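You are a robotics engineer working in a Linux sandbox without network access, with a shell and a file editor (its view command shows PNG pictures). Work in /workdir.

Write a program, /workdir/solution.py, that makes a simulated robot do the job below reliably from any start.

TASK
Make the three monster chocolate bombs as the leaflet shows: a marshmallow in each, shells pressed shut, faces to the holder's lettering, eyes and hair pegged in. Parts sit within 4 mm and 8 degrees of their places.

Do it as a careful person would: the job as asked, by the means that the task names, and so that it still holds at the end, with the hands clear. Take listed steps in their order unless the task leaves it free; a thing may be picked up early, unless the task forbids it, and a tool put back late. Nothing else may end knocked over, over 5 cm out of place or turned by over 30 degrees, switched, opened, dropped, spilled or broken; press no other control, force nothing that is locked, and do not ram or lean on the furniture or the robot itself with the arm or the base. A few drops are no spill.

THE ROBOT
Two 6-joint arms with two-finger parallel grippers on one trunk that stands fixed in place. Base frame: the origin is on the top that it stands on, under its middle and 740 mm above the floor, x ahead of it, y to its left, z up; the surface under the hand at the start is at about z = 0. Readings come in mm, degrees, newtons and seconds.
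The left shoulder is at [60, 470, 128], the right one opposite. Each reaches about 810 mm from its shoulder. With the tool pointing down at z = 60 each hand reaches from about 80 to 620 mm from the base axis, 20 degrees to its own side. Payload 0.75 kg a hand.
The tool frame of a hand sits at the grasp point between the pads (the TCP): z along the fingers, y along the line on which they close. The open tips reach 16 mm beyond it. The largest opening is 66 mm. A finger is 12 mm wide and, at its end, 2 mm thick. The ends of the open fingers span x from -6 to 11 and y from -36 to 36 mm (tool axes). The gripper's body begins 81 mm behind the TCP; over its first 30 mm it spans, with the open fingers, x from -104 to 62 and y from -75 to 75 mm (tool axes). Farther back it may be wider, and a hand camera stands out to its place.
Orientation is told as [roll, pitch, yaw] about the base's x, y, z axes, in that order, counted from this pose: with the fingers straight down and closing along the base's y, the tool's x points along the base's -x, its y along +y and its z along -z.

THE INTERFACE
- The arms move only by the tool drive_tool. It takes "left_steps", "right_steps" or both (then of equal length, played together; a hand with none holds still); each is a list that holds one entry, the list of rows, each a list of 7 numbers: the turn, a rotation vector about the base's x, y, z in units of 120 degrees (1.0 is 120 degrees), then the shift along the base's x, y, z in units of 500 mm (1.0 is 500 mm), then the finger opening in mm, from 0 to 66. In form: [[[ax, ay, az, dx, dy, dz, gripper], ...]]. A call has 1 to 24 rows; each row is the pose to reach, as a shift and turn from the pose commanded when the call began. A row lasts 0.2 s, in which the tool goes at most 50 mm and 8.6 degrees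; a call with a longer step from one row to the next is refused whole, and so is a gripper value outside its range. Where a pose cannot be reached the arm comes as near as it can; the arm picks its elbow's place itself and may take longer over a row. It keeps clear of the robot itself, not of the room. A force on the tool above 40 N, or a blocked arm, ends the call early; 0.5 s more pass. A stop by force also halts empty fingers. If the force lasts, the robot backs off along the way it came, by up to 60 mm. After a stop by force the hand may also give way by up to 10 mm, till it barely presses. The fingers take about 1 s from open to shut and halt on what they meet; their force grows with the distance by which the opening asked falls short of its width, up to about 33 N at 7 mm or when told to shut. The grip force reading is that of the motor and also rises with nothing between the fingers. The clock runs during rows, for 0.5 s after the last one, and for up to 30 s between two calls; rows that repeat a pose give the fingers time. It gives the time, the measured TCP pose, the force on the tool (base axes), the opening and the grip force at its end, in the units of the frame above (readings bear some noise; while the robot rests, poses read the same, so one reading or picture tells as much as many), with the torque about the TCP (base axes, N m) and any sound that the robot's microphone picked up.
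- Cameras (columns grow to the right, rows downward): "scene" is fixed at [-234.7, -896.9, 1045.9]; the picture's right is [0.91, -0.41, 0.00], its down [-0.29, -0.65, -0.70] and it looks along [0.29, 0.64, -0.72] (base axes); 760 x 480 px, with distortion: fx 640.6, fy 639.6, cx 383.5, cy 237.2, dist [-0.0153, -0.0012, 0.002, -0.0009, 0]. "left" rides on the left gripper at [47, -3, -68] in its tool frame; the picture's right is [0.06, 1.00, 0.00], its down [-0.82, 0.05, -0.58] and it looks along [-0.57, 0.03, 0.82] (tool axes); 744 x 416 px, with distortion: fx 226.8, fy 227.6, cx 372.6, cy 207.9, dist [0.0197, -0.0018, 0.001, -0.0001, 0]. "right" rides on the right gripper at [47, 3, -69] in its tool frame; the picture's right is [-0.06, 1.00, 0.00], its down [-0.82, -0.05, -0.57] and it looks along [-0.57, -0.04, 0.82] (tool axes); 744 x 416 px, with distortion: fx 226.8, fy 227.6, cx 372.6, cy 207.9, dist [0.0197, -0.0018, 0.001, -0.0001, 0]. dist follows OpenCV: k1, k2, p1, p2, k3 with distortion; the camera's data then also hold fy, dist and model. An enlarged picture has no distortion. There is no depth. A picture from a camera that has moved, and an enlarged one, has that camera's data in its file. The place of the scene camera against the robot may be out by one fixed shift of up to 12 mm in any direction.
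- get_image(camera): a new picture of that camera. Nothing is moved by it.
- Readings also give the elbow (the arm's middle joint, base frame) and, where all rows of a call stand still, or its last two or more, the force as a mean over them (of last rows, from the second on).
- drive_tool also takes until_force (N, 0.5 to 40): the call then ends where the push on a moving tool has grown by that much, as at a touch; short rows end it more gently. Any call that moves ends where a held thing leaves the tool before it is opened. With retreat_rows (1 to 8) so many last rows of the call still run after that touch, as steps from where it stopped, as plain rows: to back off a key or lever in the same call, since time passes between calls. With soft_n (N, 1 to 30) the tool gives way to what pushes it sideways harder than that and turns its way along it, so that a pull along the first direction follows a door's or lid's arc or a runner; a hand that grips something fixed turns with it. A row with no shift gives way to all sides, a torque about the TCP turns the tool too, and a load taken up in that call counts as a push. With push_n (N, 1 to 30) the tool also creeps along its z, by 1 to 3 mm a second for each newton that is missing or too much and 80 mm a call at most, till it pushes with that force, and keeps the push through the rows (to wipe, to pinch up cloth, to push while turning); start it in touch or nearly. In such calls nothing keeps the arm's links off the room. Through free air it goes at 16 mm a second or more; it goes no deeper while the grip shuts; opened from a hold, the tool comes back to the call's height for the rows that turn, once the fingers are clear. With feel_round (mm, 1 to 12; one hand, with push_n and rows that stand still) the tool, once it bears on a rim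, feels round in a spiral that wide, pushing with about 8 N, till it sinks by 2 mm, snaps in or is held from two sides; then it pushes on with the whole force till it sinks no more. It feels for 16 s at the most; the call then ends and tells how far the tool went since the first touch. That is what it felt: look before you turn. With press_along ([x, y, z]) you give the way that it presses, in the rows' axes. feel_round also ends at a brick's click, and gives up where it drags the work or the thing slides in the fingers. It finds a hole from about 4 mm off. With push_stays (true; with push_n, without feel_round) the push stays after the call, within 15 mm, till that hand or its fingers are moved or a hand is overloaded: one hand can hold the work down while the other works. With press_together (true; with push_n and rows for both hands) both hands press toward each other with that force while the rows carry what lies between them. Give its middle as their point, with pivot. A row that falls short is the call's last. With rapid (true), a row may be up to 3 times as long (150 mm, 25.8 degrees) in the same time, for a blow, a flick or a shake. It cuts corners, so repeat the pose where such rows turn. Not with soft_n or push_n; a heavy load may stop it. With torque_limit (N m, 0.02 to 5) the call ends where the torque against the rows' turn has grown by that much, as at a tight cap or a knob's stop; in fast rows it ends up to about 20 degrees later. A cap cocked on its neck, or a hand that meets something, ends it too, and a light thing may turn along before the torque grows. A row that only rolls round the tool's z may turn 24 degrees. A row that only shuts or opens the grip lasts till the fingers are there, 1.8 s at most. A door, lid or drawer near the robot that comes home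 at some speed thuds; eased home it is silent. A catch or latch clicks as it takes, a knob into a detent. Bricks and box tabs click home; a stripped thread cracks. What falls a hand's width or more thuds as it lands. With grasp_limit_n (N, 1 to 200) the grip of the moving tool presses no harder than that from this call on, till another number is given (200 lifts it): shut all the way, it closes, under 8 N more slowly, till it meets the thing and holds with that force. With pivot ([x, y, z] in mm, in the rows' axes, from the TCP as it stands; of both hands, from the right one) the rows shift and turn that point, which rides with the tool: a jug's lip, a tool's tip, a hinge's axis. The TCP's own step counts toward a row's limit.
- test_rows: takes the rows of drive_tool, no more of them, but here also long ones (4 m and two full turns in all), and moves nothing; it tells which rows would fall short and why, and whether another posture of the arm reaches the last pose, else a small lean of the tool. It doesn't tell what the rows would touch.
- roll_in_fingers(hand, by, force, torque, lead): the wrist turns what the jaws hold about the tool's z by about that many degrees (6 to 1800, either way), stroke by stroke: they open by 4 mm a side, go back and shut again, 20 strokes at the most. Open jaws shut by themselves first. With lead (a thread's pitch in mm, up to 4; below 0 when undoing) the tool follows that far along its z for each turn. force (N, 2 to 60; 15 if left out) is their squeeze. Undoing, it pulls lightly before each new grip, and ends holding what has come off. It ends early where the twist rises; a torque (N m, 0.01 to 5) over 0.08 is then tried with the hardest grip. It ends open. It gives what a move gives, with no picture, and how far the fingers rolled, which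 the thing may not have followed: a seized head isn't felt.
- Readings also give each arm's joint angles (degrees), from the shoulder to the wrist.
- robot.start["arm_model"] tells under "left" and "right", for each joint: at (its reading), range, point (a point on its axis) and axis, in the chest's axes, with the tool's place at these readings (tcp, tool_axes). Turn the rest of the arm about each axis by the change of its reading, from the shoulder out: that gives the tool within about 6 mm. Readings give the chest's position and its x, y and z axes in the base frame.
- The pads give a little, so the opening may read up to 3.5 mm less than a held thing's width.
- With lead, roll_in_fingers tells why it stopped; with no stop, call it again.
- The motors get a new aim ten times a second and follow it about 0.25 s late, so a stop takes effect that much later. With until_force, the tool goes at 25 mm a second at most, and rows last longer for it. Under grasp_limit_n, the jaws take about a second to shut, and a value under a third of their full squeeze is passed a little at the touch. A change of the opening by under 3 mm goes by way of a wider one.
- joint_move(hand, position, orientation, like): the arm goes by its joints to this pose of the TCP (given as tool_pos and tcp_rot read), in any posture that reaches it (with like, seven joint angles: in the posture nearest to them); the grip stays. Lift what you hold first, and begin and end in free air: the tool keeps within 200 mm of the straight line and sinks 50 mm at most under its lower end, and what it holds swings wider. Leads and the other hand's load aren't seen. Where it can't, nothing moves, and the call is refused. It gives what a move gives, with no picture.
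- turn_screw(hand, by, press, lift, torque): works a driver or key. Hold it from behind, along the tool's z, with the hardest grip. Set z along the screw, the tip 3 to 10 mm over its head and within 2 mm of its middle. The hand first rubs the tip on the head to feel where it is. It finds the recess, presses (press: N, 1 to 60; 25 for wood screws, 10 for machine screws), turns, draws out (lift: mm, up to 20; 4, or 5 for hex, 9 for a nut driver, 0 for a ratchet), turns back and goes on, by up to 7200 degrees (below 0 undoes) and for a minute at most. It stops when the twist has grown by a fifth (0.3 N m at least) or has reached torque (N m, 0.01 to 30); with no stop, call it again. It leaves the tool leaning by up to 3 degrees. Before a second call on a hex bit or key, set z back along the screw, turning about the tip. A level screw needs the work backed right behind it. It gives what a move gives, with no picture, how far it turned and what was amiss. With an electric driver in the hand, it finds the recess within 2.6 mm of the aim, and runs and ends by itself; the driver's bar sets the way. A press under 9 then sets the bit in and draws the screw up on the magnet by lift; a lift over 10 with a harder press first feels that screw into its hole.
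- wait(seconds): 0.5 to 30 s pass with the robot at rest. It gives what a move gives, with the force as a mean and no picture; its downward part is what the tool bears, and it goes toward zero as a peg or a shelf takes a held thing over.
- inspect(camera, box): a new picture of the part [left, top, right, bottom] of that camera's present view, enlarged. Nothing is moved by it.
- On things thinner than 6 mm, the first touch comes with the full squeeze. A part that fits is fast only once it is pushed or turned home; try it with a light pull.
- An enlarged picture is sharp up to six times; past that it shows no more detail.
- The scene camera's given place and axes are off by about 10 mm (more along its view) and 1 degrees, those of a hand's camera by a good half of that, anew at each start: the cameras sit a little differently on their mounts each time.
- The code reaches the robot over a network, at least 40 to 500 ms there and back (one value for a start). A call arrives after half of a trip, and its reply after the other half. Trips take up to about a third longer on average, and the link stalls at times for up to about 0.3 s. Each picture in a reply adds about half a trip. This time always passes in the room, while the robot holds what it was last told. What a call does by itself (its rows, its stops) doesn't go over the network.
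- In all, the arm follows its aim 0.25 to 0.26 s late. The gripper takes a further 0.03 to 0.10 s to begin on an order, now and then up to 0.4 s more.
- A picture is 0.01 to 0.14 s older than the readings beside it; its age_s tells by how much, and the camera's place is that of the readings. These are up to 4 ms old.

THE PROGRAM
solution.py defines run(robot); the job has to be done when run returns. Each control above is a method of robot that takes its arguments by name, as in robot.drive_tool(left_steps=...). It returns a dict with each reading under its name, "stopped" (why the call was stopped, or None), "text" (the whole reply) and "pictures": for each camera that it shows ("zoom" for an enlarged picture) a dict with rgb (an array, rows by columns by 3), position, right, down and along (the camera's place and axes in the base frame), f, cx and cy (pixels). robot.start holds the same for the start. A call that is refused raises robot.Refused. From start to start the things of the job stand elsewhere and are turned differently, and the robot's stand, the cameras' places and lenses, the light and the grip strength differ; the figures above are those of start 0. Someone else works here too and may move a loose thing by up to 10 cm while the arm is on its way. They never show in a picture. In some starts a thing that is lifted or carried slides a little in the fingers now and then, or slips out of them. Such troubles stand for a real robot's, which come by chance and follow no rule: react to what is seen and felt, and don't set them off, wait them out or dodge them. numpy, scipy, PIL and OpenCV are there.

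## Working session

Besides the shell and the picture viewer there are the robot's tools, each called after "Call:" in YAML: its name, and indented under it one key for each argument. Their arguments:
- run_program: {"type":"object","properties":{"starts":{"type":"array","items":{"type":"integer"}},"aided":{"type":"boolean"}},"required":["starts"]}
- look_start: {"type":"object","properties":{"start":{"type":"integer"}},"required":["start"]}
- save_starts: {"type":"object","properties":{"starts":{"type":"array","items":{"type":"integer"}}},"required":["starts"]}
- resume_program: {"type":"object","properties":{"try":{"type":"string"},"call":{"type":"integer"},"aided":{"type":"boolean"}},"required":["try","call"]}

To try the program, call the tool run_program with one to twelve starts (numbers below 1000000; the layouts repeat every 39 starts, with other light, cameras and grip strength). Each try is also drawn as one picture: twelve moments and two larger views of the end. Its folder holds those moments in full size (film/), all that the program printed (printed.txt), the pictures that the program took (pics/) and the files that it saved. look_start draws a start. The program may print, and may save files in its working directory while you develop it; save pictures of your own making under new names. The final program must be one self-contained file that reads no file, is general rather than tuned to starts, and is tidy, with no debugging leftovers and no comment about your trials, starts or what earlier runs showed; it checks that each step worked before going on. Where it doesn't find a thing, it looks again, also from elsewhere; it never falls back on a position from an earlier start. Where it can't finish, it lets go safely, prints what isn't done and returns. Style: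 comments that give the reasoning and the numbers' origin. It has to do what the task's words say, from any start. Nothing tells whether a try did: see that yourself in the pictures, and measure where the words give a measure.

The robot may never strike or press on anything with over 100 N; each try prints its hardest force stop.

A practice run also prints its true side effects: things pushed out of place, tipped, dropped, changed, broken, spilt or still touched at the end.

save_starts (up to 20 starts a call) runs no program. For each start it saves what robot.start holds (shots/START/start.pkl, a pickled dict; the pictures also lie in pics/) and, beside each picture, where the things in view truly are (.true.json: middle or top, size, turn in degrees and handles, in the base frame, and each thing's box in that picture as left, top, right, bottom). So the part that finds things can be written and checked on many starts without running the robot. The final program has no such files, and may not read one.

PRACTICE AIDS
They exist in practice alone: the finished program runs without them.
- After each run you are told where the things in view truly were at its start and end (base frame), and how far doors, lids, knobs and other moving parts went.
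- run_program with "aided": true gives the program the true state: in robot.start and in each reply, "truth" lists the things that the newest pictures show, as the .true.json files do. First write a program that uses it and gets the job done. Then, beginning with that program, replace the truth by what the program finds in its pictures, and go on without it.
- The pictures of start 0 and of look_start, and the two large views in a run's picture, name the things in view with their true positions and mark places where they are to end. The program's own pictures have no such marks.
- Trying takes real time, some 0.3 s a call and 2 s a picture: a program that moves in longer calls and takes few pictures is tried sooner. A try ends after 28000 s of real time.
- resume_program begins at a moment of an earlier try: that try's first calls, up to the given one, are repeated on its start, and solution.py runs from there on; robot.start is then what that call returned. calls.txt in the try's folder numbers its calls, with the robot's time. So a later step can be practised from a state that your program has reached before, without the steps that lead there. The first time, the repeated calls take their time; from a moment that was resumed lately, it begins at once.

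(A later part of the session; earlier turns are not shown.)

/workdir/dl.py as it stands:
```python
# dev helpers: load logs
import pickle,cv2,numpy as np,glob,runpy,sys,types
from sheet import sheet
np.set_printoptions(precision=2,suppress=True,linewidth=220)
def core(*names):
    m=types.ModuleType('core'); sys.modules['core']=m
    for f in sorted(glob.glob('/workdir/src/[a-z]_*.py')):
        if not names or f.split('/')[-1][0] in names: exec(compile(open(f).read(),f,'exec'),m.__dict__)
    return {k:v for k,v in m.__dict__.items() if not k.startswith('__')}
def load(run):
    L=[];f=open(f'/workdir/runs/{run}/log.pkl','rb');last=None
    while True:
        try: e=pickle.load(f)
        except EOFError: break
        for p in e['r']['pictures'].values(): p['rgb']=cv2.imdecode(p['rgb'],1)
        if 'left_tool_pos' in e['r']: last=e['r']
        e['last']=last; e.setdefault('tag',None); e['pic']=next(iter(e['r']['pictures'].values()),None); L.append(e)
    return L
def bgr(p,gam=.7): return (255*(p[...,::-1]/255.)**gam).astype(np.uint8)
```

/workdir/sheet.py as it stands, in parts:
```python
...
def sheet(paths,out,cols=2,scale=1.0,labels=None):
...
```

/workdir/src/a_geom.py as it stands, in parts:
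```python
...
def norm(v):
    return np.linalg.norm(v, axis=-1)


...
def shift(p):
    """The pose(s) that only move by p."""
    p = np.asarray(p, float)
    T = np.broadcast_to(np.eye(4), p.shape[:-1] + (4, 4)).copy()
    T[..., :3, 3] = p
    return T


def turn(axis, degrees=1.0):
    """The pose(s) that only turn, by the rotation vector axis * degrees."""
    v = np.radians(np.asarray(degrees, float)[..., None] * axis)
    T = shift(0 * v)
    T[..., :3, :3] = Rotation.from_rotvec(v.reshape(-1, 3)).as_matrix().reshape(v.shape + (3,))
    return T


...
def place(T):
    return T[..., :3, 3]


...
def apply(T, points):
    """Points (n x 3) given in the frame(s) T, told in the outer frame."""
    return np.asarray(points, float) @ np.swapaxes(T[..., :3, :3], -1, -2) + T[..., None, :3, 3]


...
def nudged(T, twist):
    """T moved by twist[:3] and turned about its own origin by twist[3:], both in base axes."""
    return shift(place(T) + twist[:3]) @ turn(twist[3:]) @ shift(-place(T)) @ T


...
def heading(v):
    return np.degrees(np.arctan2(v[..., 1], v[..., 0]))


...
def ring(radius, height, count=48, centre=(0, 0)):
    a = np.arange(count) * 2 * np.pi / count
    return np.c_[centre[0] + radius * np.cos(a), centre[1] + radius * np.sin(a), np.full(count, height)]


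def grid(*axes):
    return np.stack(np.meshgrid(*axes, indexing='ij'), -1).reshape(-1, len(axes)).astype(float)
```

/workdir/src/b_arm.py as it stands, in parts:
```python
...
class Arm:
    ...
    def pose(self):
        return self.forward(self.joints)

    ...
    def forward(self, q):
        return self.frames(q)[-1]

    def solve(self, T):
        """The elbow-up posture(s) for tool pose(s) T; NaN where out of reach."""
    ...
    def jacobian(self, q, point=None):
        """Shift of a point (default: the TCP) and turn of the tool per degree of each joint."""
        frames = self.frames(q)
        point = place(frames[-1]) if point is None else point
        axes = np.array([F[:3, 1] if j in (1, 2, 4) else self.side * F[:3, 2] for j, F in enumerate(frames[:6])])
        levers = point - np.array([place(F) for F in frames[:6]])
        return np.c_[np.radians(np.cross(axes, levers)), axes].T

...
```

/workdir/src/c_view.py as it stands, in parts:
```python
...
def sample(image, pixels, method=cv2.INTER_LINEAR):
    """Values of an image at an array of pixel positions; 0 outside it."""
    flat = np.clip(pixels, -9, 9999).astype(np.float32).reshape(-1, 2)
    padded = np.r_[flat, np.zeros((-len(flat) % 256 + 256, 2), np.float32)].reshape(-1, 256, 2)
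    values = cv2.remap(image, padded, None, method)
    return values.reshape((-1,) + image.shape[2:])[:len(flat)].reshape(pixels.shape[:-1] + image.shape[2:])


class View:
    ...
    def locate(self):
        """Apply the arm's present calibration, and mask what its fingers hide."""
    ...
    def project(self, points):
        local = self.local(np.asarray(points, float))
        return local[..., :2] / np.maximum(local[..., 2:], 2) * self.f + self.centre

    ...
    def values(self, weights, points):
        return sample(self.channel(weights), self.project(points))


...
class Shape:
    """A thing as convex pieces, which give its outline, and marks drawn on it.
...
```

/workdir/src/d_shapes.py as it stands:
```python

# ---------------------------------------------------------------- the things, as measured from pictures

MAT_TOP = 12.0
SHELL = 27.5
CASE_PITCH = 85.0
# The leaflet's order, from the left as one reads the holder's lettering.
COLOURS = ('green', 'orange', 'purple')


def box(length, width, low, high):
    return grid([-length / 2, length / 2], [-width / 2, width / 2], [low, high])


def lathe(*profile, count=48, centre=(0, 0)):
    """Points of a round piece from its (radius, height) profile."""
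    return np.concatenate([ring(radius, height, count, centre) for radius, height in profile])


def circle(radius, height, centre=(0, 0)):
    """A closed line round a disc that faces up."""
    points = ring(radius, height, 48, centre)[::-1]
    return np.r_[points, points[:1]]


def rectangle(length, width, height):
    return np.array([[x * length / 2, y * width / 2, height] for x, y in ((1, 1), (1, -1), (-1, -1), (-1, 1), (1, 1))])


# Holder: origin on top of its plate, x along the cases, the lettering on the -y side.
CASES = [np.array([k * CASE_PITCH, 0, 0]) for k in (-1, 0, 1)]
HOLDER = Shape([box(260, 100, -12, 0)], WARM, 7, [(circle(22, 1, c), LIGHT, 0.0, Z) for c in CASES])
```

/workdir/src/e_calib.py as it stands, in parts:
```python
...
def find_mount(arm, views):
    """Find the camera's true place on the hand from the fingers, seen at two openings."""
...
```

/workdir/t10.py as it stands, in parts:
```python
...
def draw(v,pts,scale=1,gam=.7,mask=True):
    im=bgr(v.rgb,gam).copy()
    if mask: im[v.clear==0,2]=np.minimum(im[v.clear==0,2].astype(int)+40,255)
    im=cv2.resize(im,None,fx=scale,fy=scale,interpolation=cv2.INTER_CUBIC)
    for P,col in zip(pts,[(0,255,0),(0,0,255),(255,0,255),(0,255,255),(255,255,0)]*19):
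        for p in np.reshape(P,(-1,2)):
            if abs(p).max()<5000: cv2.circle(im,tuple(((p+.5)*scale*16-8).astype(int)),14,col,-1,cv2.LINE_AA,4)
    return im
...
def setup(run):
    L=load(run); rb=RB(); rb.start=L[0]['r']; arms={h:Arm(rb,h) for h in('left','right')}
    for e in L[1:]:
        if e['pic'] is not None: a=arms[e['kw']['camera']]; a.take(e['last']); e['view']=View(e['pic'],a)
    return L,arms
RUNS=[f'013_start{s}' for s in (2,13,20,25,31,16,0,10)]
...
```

View /workdir/start0/pics/000_scene.png

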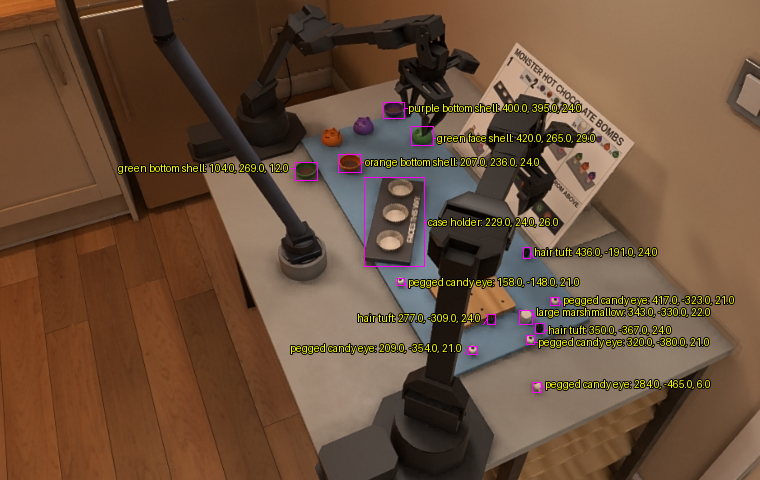

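```bash
cd /workdir && cat sheet.py show.py && ls runs runs/013_start2 shots/0 shots/0/pics && python3 -c "
import json
d=json.load(open('shots/0/pics/000_scene.true.json'))
print(d.keys())
for t in d['things']: print(t)
"
```

```text
import sys,cv2,numpy as np
def sheet(paths,out,cols=2,scale=1.0,labels=None):
    ims=[]
    for i,p in enumerate(paths):
        im=cv2.imread(p) if isinstance(p,str) else p
        im=cv2.resize(im,None,fx=scale,fy=scale,interpolation=cv2.INTER_AREA if scale<1 else cv2.INTER_CUBIC)
        lab=labels[i] if labels else (p[-30:] if isinstance(p,str) else str(i))
        cv2.putText(im,str(lab),(4,14),0,0.45,(0,255,255),1)
        ims.append(im)
    h=max(i.shape[0] for i in ims);w=max(i.shape[1] for i in ims)
    rows=(len(ims)+cols-1)//cols
    S=np.zeros((rows*h,cols*w,3),np.uint8)
    for i,im in enumerate(ims):
        S[i//cols*h:i//cols*h+im.shape[0],i%cols*w:i%cols*w+im.shape[1]]=im
    cv2.imwrite(out,S)
if __name__=='__main__':
    sheet(sys.argv[4:],sys.argv[1],int(sys.argv[2]),float(sys.argv[3]))
import json,sys
for s in map(int,sys.argv[1:]):
    T={}
    for c in ['scene','left','right']:
        for t in json.load(open(f'shots/{s}/pics/000_{c}.true.json'))['things']: T[(t['name'],tuple(t['centre']))]=t
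    print(s,'; '.join(f"{t['name'].replace('pegged candy ','').replace('large ','').replace(' shell','')} {[int(x) for x in t['centre']]} y{t['yaw']:.0f} t{t['tilt']}" for t in T.values()))
runs:
002_start1
004_start9
005_start9
006_start2
007_start36
007_start5
008_start9
009_start9
010_start9
011_start20
012_start20
013_start0
013_start10
013_start13
013_start16
013_start2
013_start20
013_start25
013_start31

runs/013_start2:
calls.txt
film
film.png
log.pkl
notes.txt
pics
printed.txt
solution.py

shots/0:
pics
start.pkl

shots/0/pics:
000_left.json
000_left.png
000_left.true.json
000_right.json
000_right.png
000_right.true.json
000_scene.json
000_scene.png
000_scene.true.json
dict_keys(['time_s', 'things'])
{'name': 'case holder', 'centre': [229.0, 24.0, 26.0], 'size': [260.0, 100.0, 28.0], 'yaw': 56.0, 'tilt': 0, 'foot_top_z': [12.0, 40.0], 'box': [364, 177, 424, 266]}
{'name': 'green bottom shell', 'centre': [104.0, 269.0, 12.0], 'size': [55.0, 55.0, 23.0], 'yaw': 124.0, 'tilt': 0, 'foot_top_z': [0.0, 23.0], 'box': [295, 162, 317, 180]}
{'name': 'large marshmallow', 'centre': [430.0, 8.0, 22.0], 'size': [22.0, 22.0, 20.0], 'yaw': 68.0, 'tilt': 0, 'foot_top_z': [12.0, 32.0]}
{'name': 'pegged candy eye', 'centre': [438.0, -52.0, 21.0], 'size': [15.0, 15.0, 18.0], 'yaw': -71.0, 'tilt': 0, 'foot_top_z': [12.0, 30.0]}
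{'name': 'pegged candy eye', 'centre': [417.0, -323.0, 21.0], 'size': [15.0, 15.0, 18.0], 'yaw': -25.0, 'tilt': 0, 'foot_top_z': [12.0, 30.0], 'box': [550, 297, 559, 305]}
{'name': 'hair tuft', 'centre': [436.0, -191.0, 24.0], 'size': [15.0, 15.0, 23.0], 'yaw': 165.0, 'tilt': 0, 'foot_top_z': [12.0, 35.0], 'box': [523, 247, 530, 258]}
{'name': 'orange bottom shell', 'centre': [207.0, 236.0, 24.0], 'size': [55.0, 55.0, 23.0], 'yaw': -179.0, 'tilt': 0, 'foot_top_z': [12.0, 35.0], 'box': [338, 154, 361, 172]}
{'name': 'pegged candy eye', 'centre': [284.0, -465.0, 6.0], 'size': [15.0, 15.0, 18.0], 'yaw': 28.0, 'tilt': 52, 'foot_top_z': [-7.0, 20.0], 'box': [532, 382, 541, 392]}
{'name': 'pegged candy eye', 'centre': [209.0, -354.0, 21.0], 'size': [15.0, 15.0, 18.0], 'yaw': -117.0, 'tilt': 0, 'foot_top_z': [12.0, 30.0], 'box': [468, 346, 477, 354]}
{'name': 'hair tuft', 'centre': [277.0, -309.0, 24.0], 'size': [15.0, 15.0, 23.0], 'yaw': 57.0, 'tilt': 0, 'foot_top_z': [12.0, 35.0], 'box': [487, 314, 495, 324]}
{'name': 'purple bottom shell', 'centre': [400.0, 395.0, 24.0], 'size': [55.0, 55.0, 23.0], 'yaw': 53.0, 'tilt': 0, 'foot_top_z': [12.0, 35.0], 'box': [383, 102, 404, 118]}
{'name': 'large marshmallow', 'centre': [343.0, -330.0, 22.0], 'size': [22.0, 22.0, 20.0], 'yaw': -158.0, 'tilt': 0, 'foot_top_z': [12.0, 32.0], 'box': [519, 310, 532, 324]}
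{'name': 'pegged candy eye', 'centre': [320.0, -380.0, 21.0], 'size': [15.0, 15.0, 18.0], 'yaw': 92.0, 'tilt': 0, 'foot_top_z': [12.0, 30.0], 'box': [526, 335, 534, 344]}
{'name': 'pegged candy eye', 'centre': [158.0, -148.0, 21.0], 'size': [15.0, 15.0, 18.0], 'yaw': 177.0, 'tilt': 0, 'foot_top_z': [12.0, 30.0], 'box': [397, 278, 404, 285]}
{'name': 'hair tuft', 'centre': [350.0, -367.0, 24.0], 'size': [15.0, 15.0, 23.0], 'yaw': -159.0, 'tilt': 0, 'foot_top_z': [12.0, 35.0], 'box': [535, 323, 544, 333]}
{'name': 'green face shell', 'centre': [420.0, 265.0, 29.0], 'size': [55.0, 55.0, 34.0], 'yaw': 88.0, 'tilt': 0, 'foot_top_z': [12.0, 46.0], 'box': [411, 126, 433, 145]}
```

```bash
cd /workdir && cat > t12.py <<'E'
from t10 import *
ims=[]
for run in RUNS[:1]+RUNS[3:4]:
    L,arms=setup(run)
    V=[e['view'] for e in L if e['tag']=='holder' and 'view' in e]
    ims+=[draw(V[i],[],1.6,mask=False)[30:480,230:1000] for i in (0,3)]
sheet(ims,'v/s1.png',2,1)
E
python3 t12.py
```

```text
(no output)
```

View /workdir/v/s1.png

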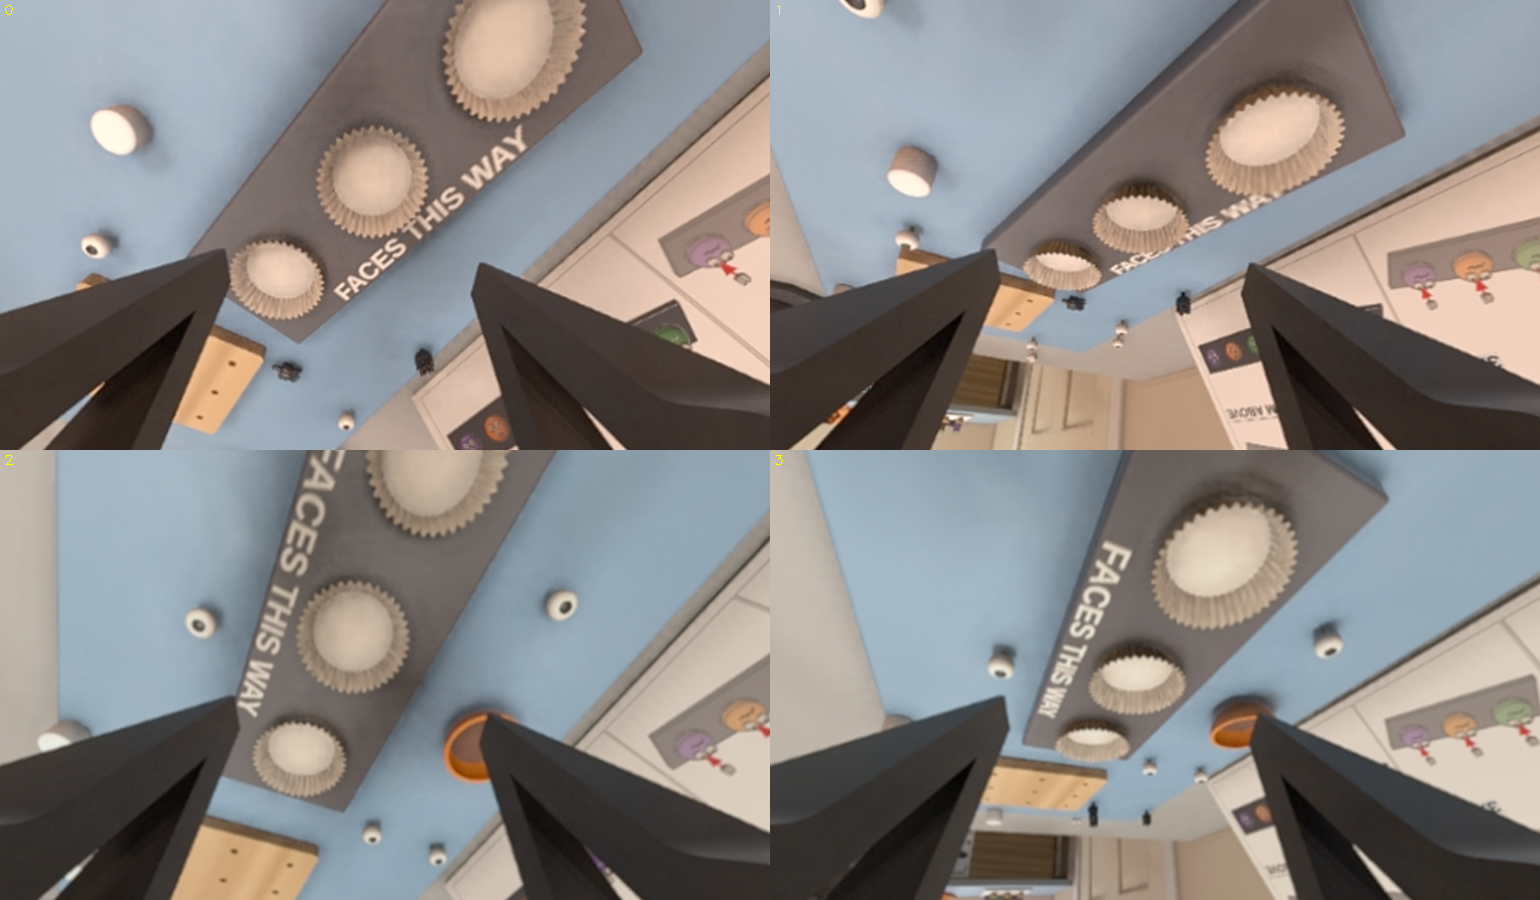

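```bash
cd /workdir && python3 - <<'E'
import re
p='src/d_shapes.py'; s=open(p).read()
s=s[:s.index("# Holder: origin")]+'''def slab(length, width, height, channel, spacing, marks=()):
    """A flat box, matched by its top. An edge with a side wall in view is the less sure one."""
    half = np.array([length, width]) / 2

    def trust(points, eye):
        on_edge = abs(points[:, :2]) > half - 0.01
        wall_shows = (on_edge & (np.sign(points[:, :2]) * eye[:2] > half)).any(1)
        return np.where(wall_shows, 0.15, 1.0)
    shape = Shape([box(length, width, 0, 0)], channel, spacing, marks, trust=trust)
    shape.size = np.array([length, width, height])
    return shape


# Holder: origin on top of its plate, x along the cases, the lettering on the -y side.
CASES = np.array([k * CASE_PITCH * X for k in (-1, 0, 1)])
HOLDER = slab(260, 100, 12, WARM, 7)
'''
open(p,'w').write(s)
p='src/e_calib.py'; s=open(p).read()
s+='''

def holder_score(view, T):
    """How much each of the poses T looks like a dark plate with three pale cases on the blue mat."""
    plate = np.r_[grid([-122, -42, 42, 122], [-25, 0, 25], [0]), grid([-120, -100, 100, 120], [-42, 42], [0])]
    floors = np.concatenate([ring(13, 0, 4, centre) for centre in CASES])
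    around = np.r_[grid(np.arange(-120, 121, 40), [-60, 60], [-6]), grid([-140, 140], [-35, 0, 35], [-6])]
    light, blue, shares = [], [], []
    for points in (plate, floors, around):
        pixels = view.project(apply(T, points))
        shown = sample(view.clear, pixels, cv2.INTER_NEAREST)
        shares.append(shown.mean(1))
        for means, channel in ((light, LIGHT), (blue, BLUE)):
            means.append((sample(view.channel(channel), pixels) * shown).sum(1) / np.maximum(shown.sum(1), 1))
    share = np.min(shares, 0)
    return share * (share > 0.4) * (np.minimum(light[1] - light[0], 1) + 2 * (blue[2] - np.maximum(blue[0], blue[1])))


def flat_poses(T, shifts, turns):
    """T moved along the table and turned about the vertical, in all combinations."""
    steps = grid(shifts[0], shifts[1], [0], turns)
    return shift(place(T) + steps[:, :3]) @ turn(Z, steps[:, 3] + heading(T[:3, 0]))


def match_holder(view, T):
    """The holder's edges in a view whose camera may still be some cm off; None if they are not there."""
    poses = flat_poses(T, [np.arange(-48, 49, 4)] * 2, np.arange(-12, 13, 3))
    scores = holder_score(view, poses)
    T, agreement = fit(HOLDER, poses[scores.argmax()], [view], (10, 6, 4, 2, 1.5), [20, 20, 10, 3, 3, 5])
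    edges = HOLDER.edges(view, T, 1.5)[0]
    return edges if scores.max() > 0.4 and agreement > 0.7 and edges.weights.sum() > 25 else None


def adjust(arms, poses, matches, reach):
    """Fit the arms' zero errors and the flat things' places to matches, a list of (name, Edges)."""
    names = list(poses)
    spread = np.r_[np.full(6 * len(arms), 2.5), np.tile([50, 50, 20], len(names))]
    for _ in range(5):
        normal = np.diag(1 / spread**2)
        slope = normal @ np.r_[np.ravel([arm.zero_error for arm in arms]), np.zeros(3 * len(names))]
        for name, edges in matches:
            view, T, arm = edges.view, poses[name], edges.view.arm
            q = view.read + arm.zero_error
            camera = arm.forward(q) @ arm.mount
            points, normals = apply(T, edges.points), edges.planes @ camera[:3, :3].T
            J = np.zeros((len(points), len(spread)))
            first, last = 6 * arms.index(arm), 6 * len(arms) + 3 * names.index(name)
            J[:, first:first + 6] = -np.c_[normals, np.radians(np.cross(points - place(camera), normals))] \\
                @ arm.jacobian(q, place(camera))
            J[:, last:last + 3] = np.c_[normals[:, :2], np.radians(np.cross(points - place(T), normals)[:, 2])]
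            # Edges are found to half a pixel, so the far ones tell less.
            grain = 0.3 + norm(points - place(camera)) / 450
            misfit = edges.misfit(T, camera)
            pull = edges.weights / (1 + (misfit / (reach * grain)) ** 2) / grain**2
            normal, slope = normal + J.T @ (J * pull[:, None]), slope + J.T @ (pull * misfit)
        steps = -np.linalg.solve(normal, slope)
        for arm, step in zip(arms, steps[:6 * len(arms)].reshape(-1, 6)):
            arm.zero_error = arm.zero_error + step
        for name, (x, y, yaw) in zip(names, steps[6 * len(arms):].reshape(-1, 3)):
            poses[name] = nudged(poses[name], np.array([x, y, 0, 0, 0, yaw]))
    for view in {edges.view for _, edges in matches}:
        view.locate()
    return np.linalg.inv(normal)
'''
open(p,'w').write(s)
E
cat > t13.py <<'E'
from t10 import *
def calib(run,tags=('holder','survey'),verbose=True):
    L,arms=setup(run); A=list(arms.values()); t=L[0]['r']['truth'][0]; H0=shift([*t['centre'][:2],24])@turn(Z,t['yaw'])
    for h,a in arms.items():
        V=[e['view'] for e in L if e['tag']=='finger' and 'view' in e and e['view'].arm is a]
        for v in V: v.gap=66 if v.gap>60 else 16
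        find_mount(a,V)
    V=[e['view'] for e in L if e['tag'] in tags and 'view' in e]; [v.locate() for v in V]
    t0=time.time()
    G=flat_poses(shift([300,0,24]),[np.arange(-150,151,12),np.arange(-240,241,12)],np.arange(0,180,7.5))
    S=sum(np.maximum(holder_score(e['view'],G),0)**2 for e in L if e['tag']=='survey' and 'view' in e); H=G[S.argmax()]
    M=[('holder',m) for m in (match_holder(v,H) for v in V) if m]
    P={'holder':H}
    for r in (20,6,2): C=adjust(A,P,M,r)
    [v.locate() for v in V]
    for r in (3,2,1.5):
        M2=[('holder',HOLDER.edges(v,P['holder'],r)[0]) for v in V]; M2=[m for m in M2 if m[1].weights.sum()>10]; C=adjust(A,P,M2,r/2)
    for e in L:
        if 'view' in e: e['view'].locate()
    res=np.concatenate([m.misfit(P['holder'])[m.weights>.8] for _,m in M2])
    if verbose: print(run,len(M),len(M2),'H',place(P['holder'])-place(H0),round((heading(P['holder'][:3,0])-t['yaw']+90)%180-90,2),'res',np.median(abs(res)).round(2),A[0].zero_error,A[1].zero_error,'sd',np.sqrt(np.diag(C))[:6],round(time.time()-t0,1))
    return L,A,P
def mosaic(V,z=12,s=1.):
    g=grid(np.arange(620,0,-1/s),np.arange(600,-600,-1/s),[z]).reshape(int(620*s),-1,3); out=np.zeros(g.shape,np.uint8); best=np.zeros(g.shape[:2])
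    for v in V:
        px=v.project(g); ok=sample(v.clear,px,cv2.INTER_NEAREST)>0; w=ok*(v.pose[2,3]/norm(g-place(v.pose)))
        im=sample(v.rgb,px); m=w>best; out[m]=im[m]; best[m]=w[m]
    return bgr(out)
if __name__=='__main__':
    ims=[]
    for run in RUNS:
        L,A,P=calib(run)
        if run in RUNS[:2]: ims.append(mosaic([e['view'] for e in L if e['tag']=='survey' and 'view' in e]))
    sheet(ims,'v/s1.png',1,1)
E
python3 t13.py
```

```text
013_start2 17 24 H [-1.49 -6.67  0.  ] -0.77 res 0.52 [ 1.46  0.36 -0.65 -0.07 -1.32  0.02] [-1.   -0.07  0.15 -0.39  3.14 -0.97] sd [0.04 0.04 0.06 0.04 0.07 0.04] 4.8
013_start13 22 24 H [-3.4  1.3  0. ] 0.19 res 0.31 [-0.18  0.08 -0.22 -0.22  1.97  1.59] [ 0.9  -0.1  -0.06 -1.07 -0.11 -2.25] sd [0.04 0.06 0.09 0.03 0.06 0.03] 3.5
013_start20 14 24 H [-8.19 -3.48  0.  ] -0.49 res 0.28 [-0.14  0.06 -0.15  2.4   1.14 -3.35] [-0.1   0.27  0.18 -1.53  3.5  -0.48] sd [0.04 0.05 0.07 0.04 0.05 0.04] 3.6
013_start25 20 24 H [-1.89 -0.49  0.  ] 0.02 res 0.38 [ 0.79 -0.18  0.31 -2.06 -0.21 -5.12] [ 0.2  -0.36 -0.04 -0.33  0.68 -0.09] sd [0.04 0.05 0.07 0.04 0.05 0.04] 3.0
013_start31 19 24 H [4.15 3.62 0.  ] 0.43 res 0.41 [ 1.1  -0.17  0.05 -4.13 -0.66  2.08] [-0.06 -0.29  0.17  1.84 -2.67 -0.68] sd [0.04 0.05 0.07 0.04 0.06 0.05] 3.0
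013_start16 20 24 H [1.04 0.74 0.  ] 0.26 res 0.26 [ 0.44 -0.07  0.13 -1.95 -0.07 -1.86] [ 0.27 -0.3  -0.02 -0.27 -0.47  1.41] sd [0.04 0.05 0.07 0.04 0.05 0.05] 3.0
013_start0 15 24 H [2.8  1.65 0.  ] 1.6 res 0.33 [-2.17 -0.2  -0.02  3.57  1.93  2.14] [ 0.74 -0.05  0.09 -0.17 -2.12 -1.71] sd [0.04 0.06 0.08 0.04 0.08 0.04] 2.7
013_start10 15 25 H [-1.78  0.25  0.  ] -0.28 res 0.37 [ 0.69 -0.14  0.67 -1.67 -0.97 -1.04] [-1.04 -0.46  0.76  1.54  1.09 -4.47] sd [0.04 0.06 0.08 0.03 0.06 0.04] 2.7
```

View /workdir/v/s1.png

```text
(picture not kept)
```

```bash
cd /workdir && cat > t14.py <<'E'
from t13 import *
def find_rect(V,z,score,lo):
    s=.5; g=grid(np.arange(0,620,1/s),np.arange(-600,600,1/s),[z]).reshape(int(620*s),-1,3); num=np.zeros(g.shape[:2]); den=num+1e-6
    for v in V:
        px=v.project(g); ok=sample(v.clear,px,cv2.INTER_NEAREST)>0; w=ok*(v.pose[2,3]/norm(g-place(v.pose)))**6
        b=sample(v.channel(BLUE),px); ref=np.percentile(b[w>.2],85) if (w>.2).sum()>50 else 0
        num+=w*b; den=den+w
    B=num/den; mat=np.median(B[80:220,140:460]); m=score(B-mat)&(den>.01)
    m=cv2.morphologyEx(m.astype(np.uint8),cv2.MORPH_OPEN,np.ones((lo,lo))); n,lab,st,_=cv2.connectedComponentsWithStats(m)
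    return g,lab,st
for run in RUNS:
    L,A,P=calib(run,verbose=False); V=[e['view'] for e in L if e['tag'] in('survey','holder') and 'view' in e]
    g,lab,st=find_rect(V,12,lambda b:b>-.18,3); pts=np.concatenate([g[lab==k][:,:2] for k in range(1,len(st)) if st[k,4]>1500]); (cx,cy),(w,h),a=cv2.minAreaRect(np.float32(pts))
    if w>h: w,h,a=h,w,a+90
    mat=shift([cx,cy,12])@turn(Z,(a+90)%180-90); dm=[w,h]
    g,lab,st=find_rect(V,27,lambda b:b<-.85,35); g[0]; lab[:60]=0; lab[240:]=0;lab[:,:100]=0;lab[:,500:]=0; k=np.bincount(lab[lab>0]).argmax(); (cx,cy),(w,h),a=cv2.minAreaRect(np.float32(g[lab==k][:,:2]))
    if w<h: w,h,a=h,w,a+90
    board=shift([cx,cy,27])@turn(Z,a); db=[w,h]
    x=np.r_[A[0].zero_error,A[1].zero_error,np.zeros(18+9),dm,12,db,27,260,100,24]; m0=[a.mount for a in A]; s0=[a.shoulder for a in A]; T0=[mat,board,P['holder']]
    def unpack(x):
        for i,a in enumerate(A): a.zero_error=x[6*i:6*i+6]; a.mount=nudged(m0[i],x[12+6*i:18+6*i]); a.shoulder=s0[i]+x[24+3*i:27+3*i]
        return [(nudged(T0[i],np.r_[x[30+3*i:32+3*i],x[41+3*i]-T0[i][2,3],0,0,x[32+3*i]]),x[39+3*i:41+3*i]) for i in range(3)]
    for free,reaches in((0,(8,4,2.5)),(1,(2.5,2))):
      sd=np.r_[np.full(12,2.5),np.tile([.3,.3,.5,.2,.2,.2],2)*(1 if free else .01),np.full(6,5 if free else .01),np.full(9,50),[20,20,.01],[20,20,10],[.3,.3,.01]]; x0=x.copy(); x0[:39]=0; x0[-3:]=260,100,24
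      for r in reaches:
        F=unpack(x); [v.locate() for v in V]; M=[]
        for j,(T,d) in enumerate(F):
            sh=slab(*d,12,[BLUE,WARM,WARM][j],[20,7,7][j])
            for i,v in enumerate(V):
                e=sh.edges(v,T,r)[0]; dist=norm(apply(T,e.points)-place(v.pose)); k=(e.weights>.5)&(dist<420)
                if k.sum()>4: M.append((i,j,e.points[k]/[*d,1],e.planes[k],e.weights[k]/(.3+dist[k]/450)))
        def f(x):
            F=unpack(x); C=np.zeros((len(V),4,4))
            for a in A: k=[v.arm is a for v in V]; C[k]=a.forward(np.array([v.read for v in V])[k]+a.zero_error)@a.mount
            return np.concatenate([(((apply(F[j][0],p*[*F[j][1],1])-place(C[i]))@C[i][:3,:3])*pl).sum(1)*w for i,j,p,pl,w in M]+[.5*(x-x0)/sd])
        R=least_squares(f,x,loss='soft_l1',f_scale=r/4,max_nfev=8); x=R.x
      F=unpack(x); t=L[0]['r']['truth'][0]
      print(run[4:],free,'res',np.median(abs(R.fun[:-48])).round(3),'dims',x[39:],'H',place(F[2][0])[:2]-t['centre'][:2],*(('mat',place(F[0][0])[:2],heading(F[0][0][:3,0]).round(1),'board',place(F[1][0])[:2],heading(F[1][0][:3,0]).round(1)) if not free else ('sh',x[24:30],'mnt',x[12:18])))
E
python3 t14.py
```

```text
Traceback (most recent call last):
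  File "/workdir/t14.py", line 16, in <module>
    g,lab,st=find_rect(V,27,lambda b:b<-.85,35); g[0]; lab[:60]=0; lab[240:]=0;lab[:,:100]=0;lab[:,500:]=0; k=np.bincount(lab[lab>0]).argmax(); (cx,cy),(w,h),a=cv2.minAreaRect(np.float32(g[lab==k][:,:2]))
                                                                                                              ~~~~~~~~~~~~~~~~~~~~~~~~~~~~~~^^
ValueError: attempt to get argmax of an empty sequence
```

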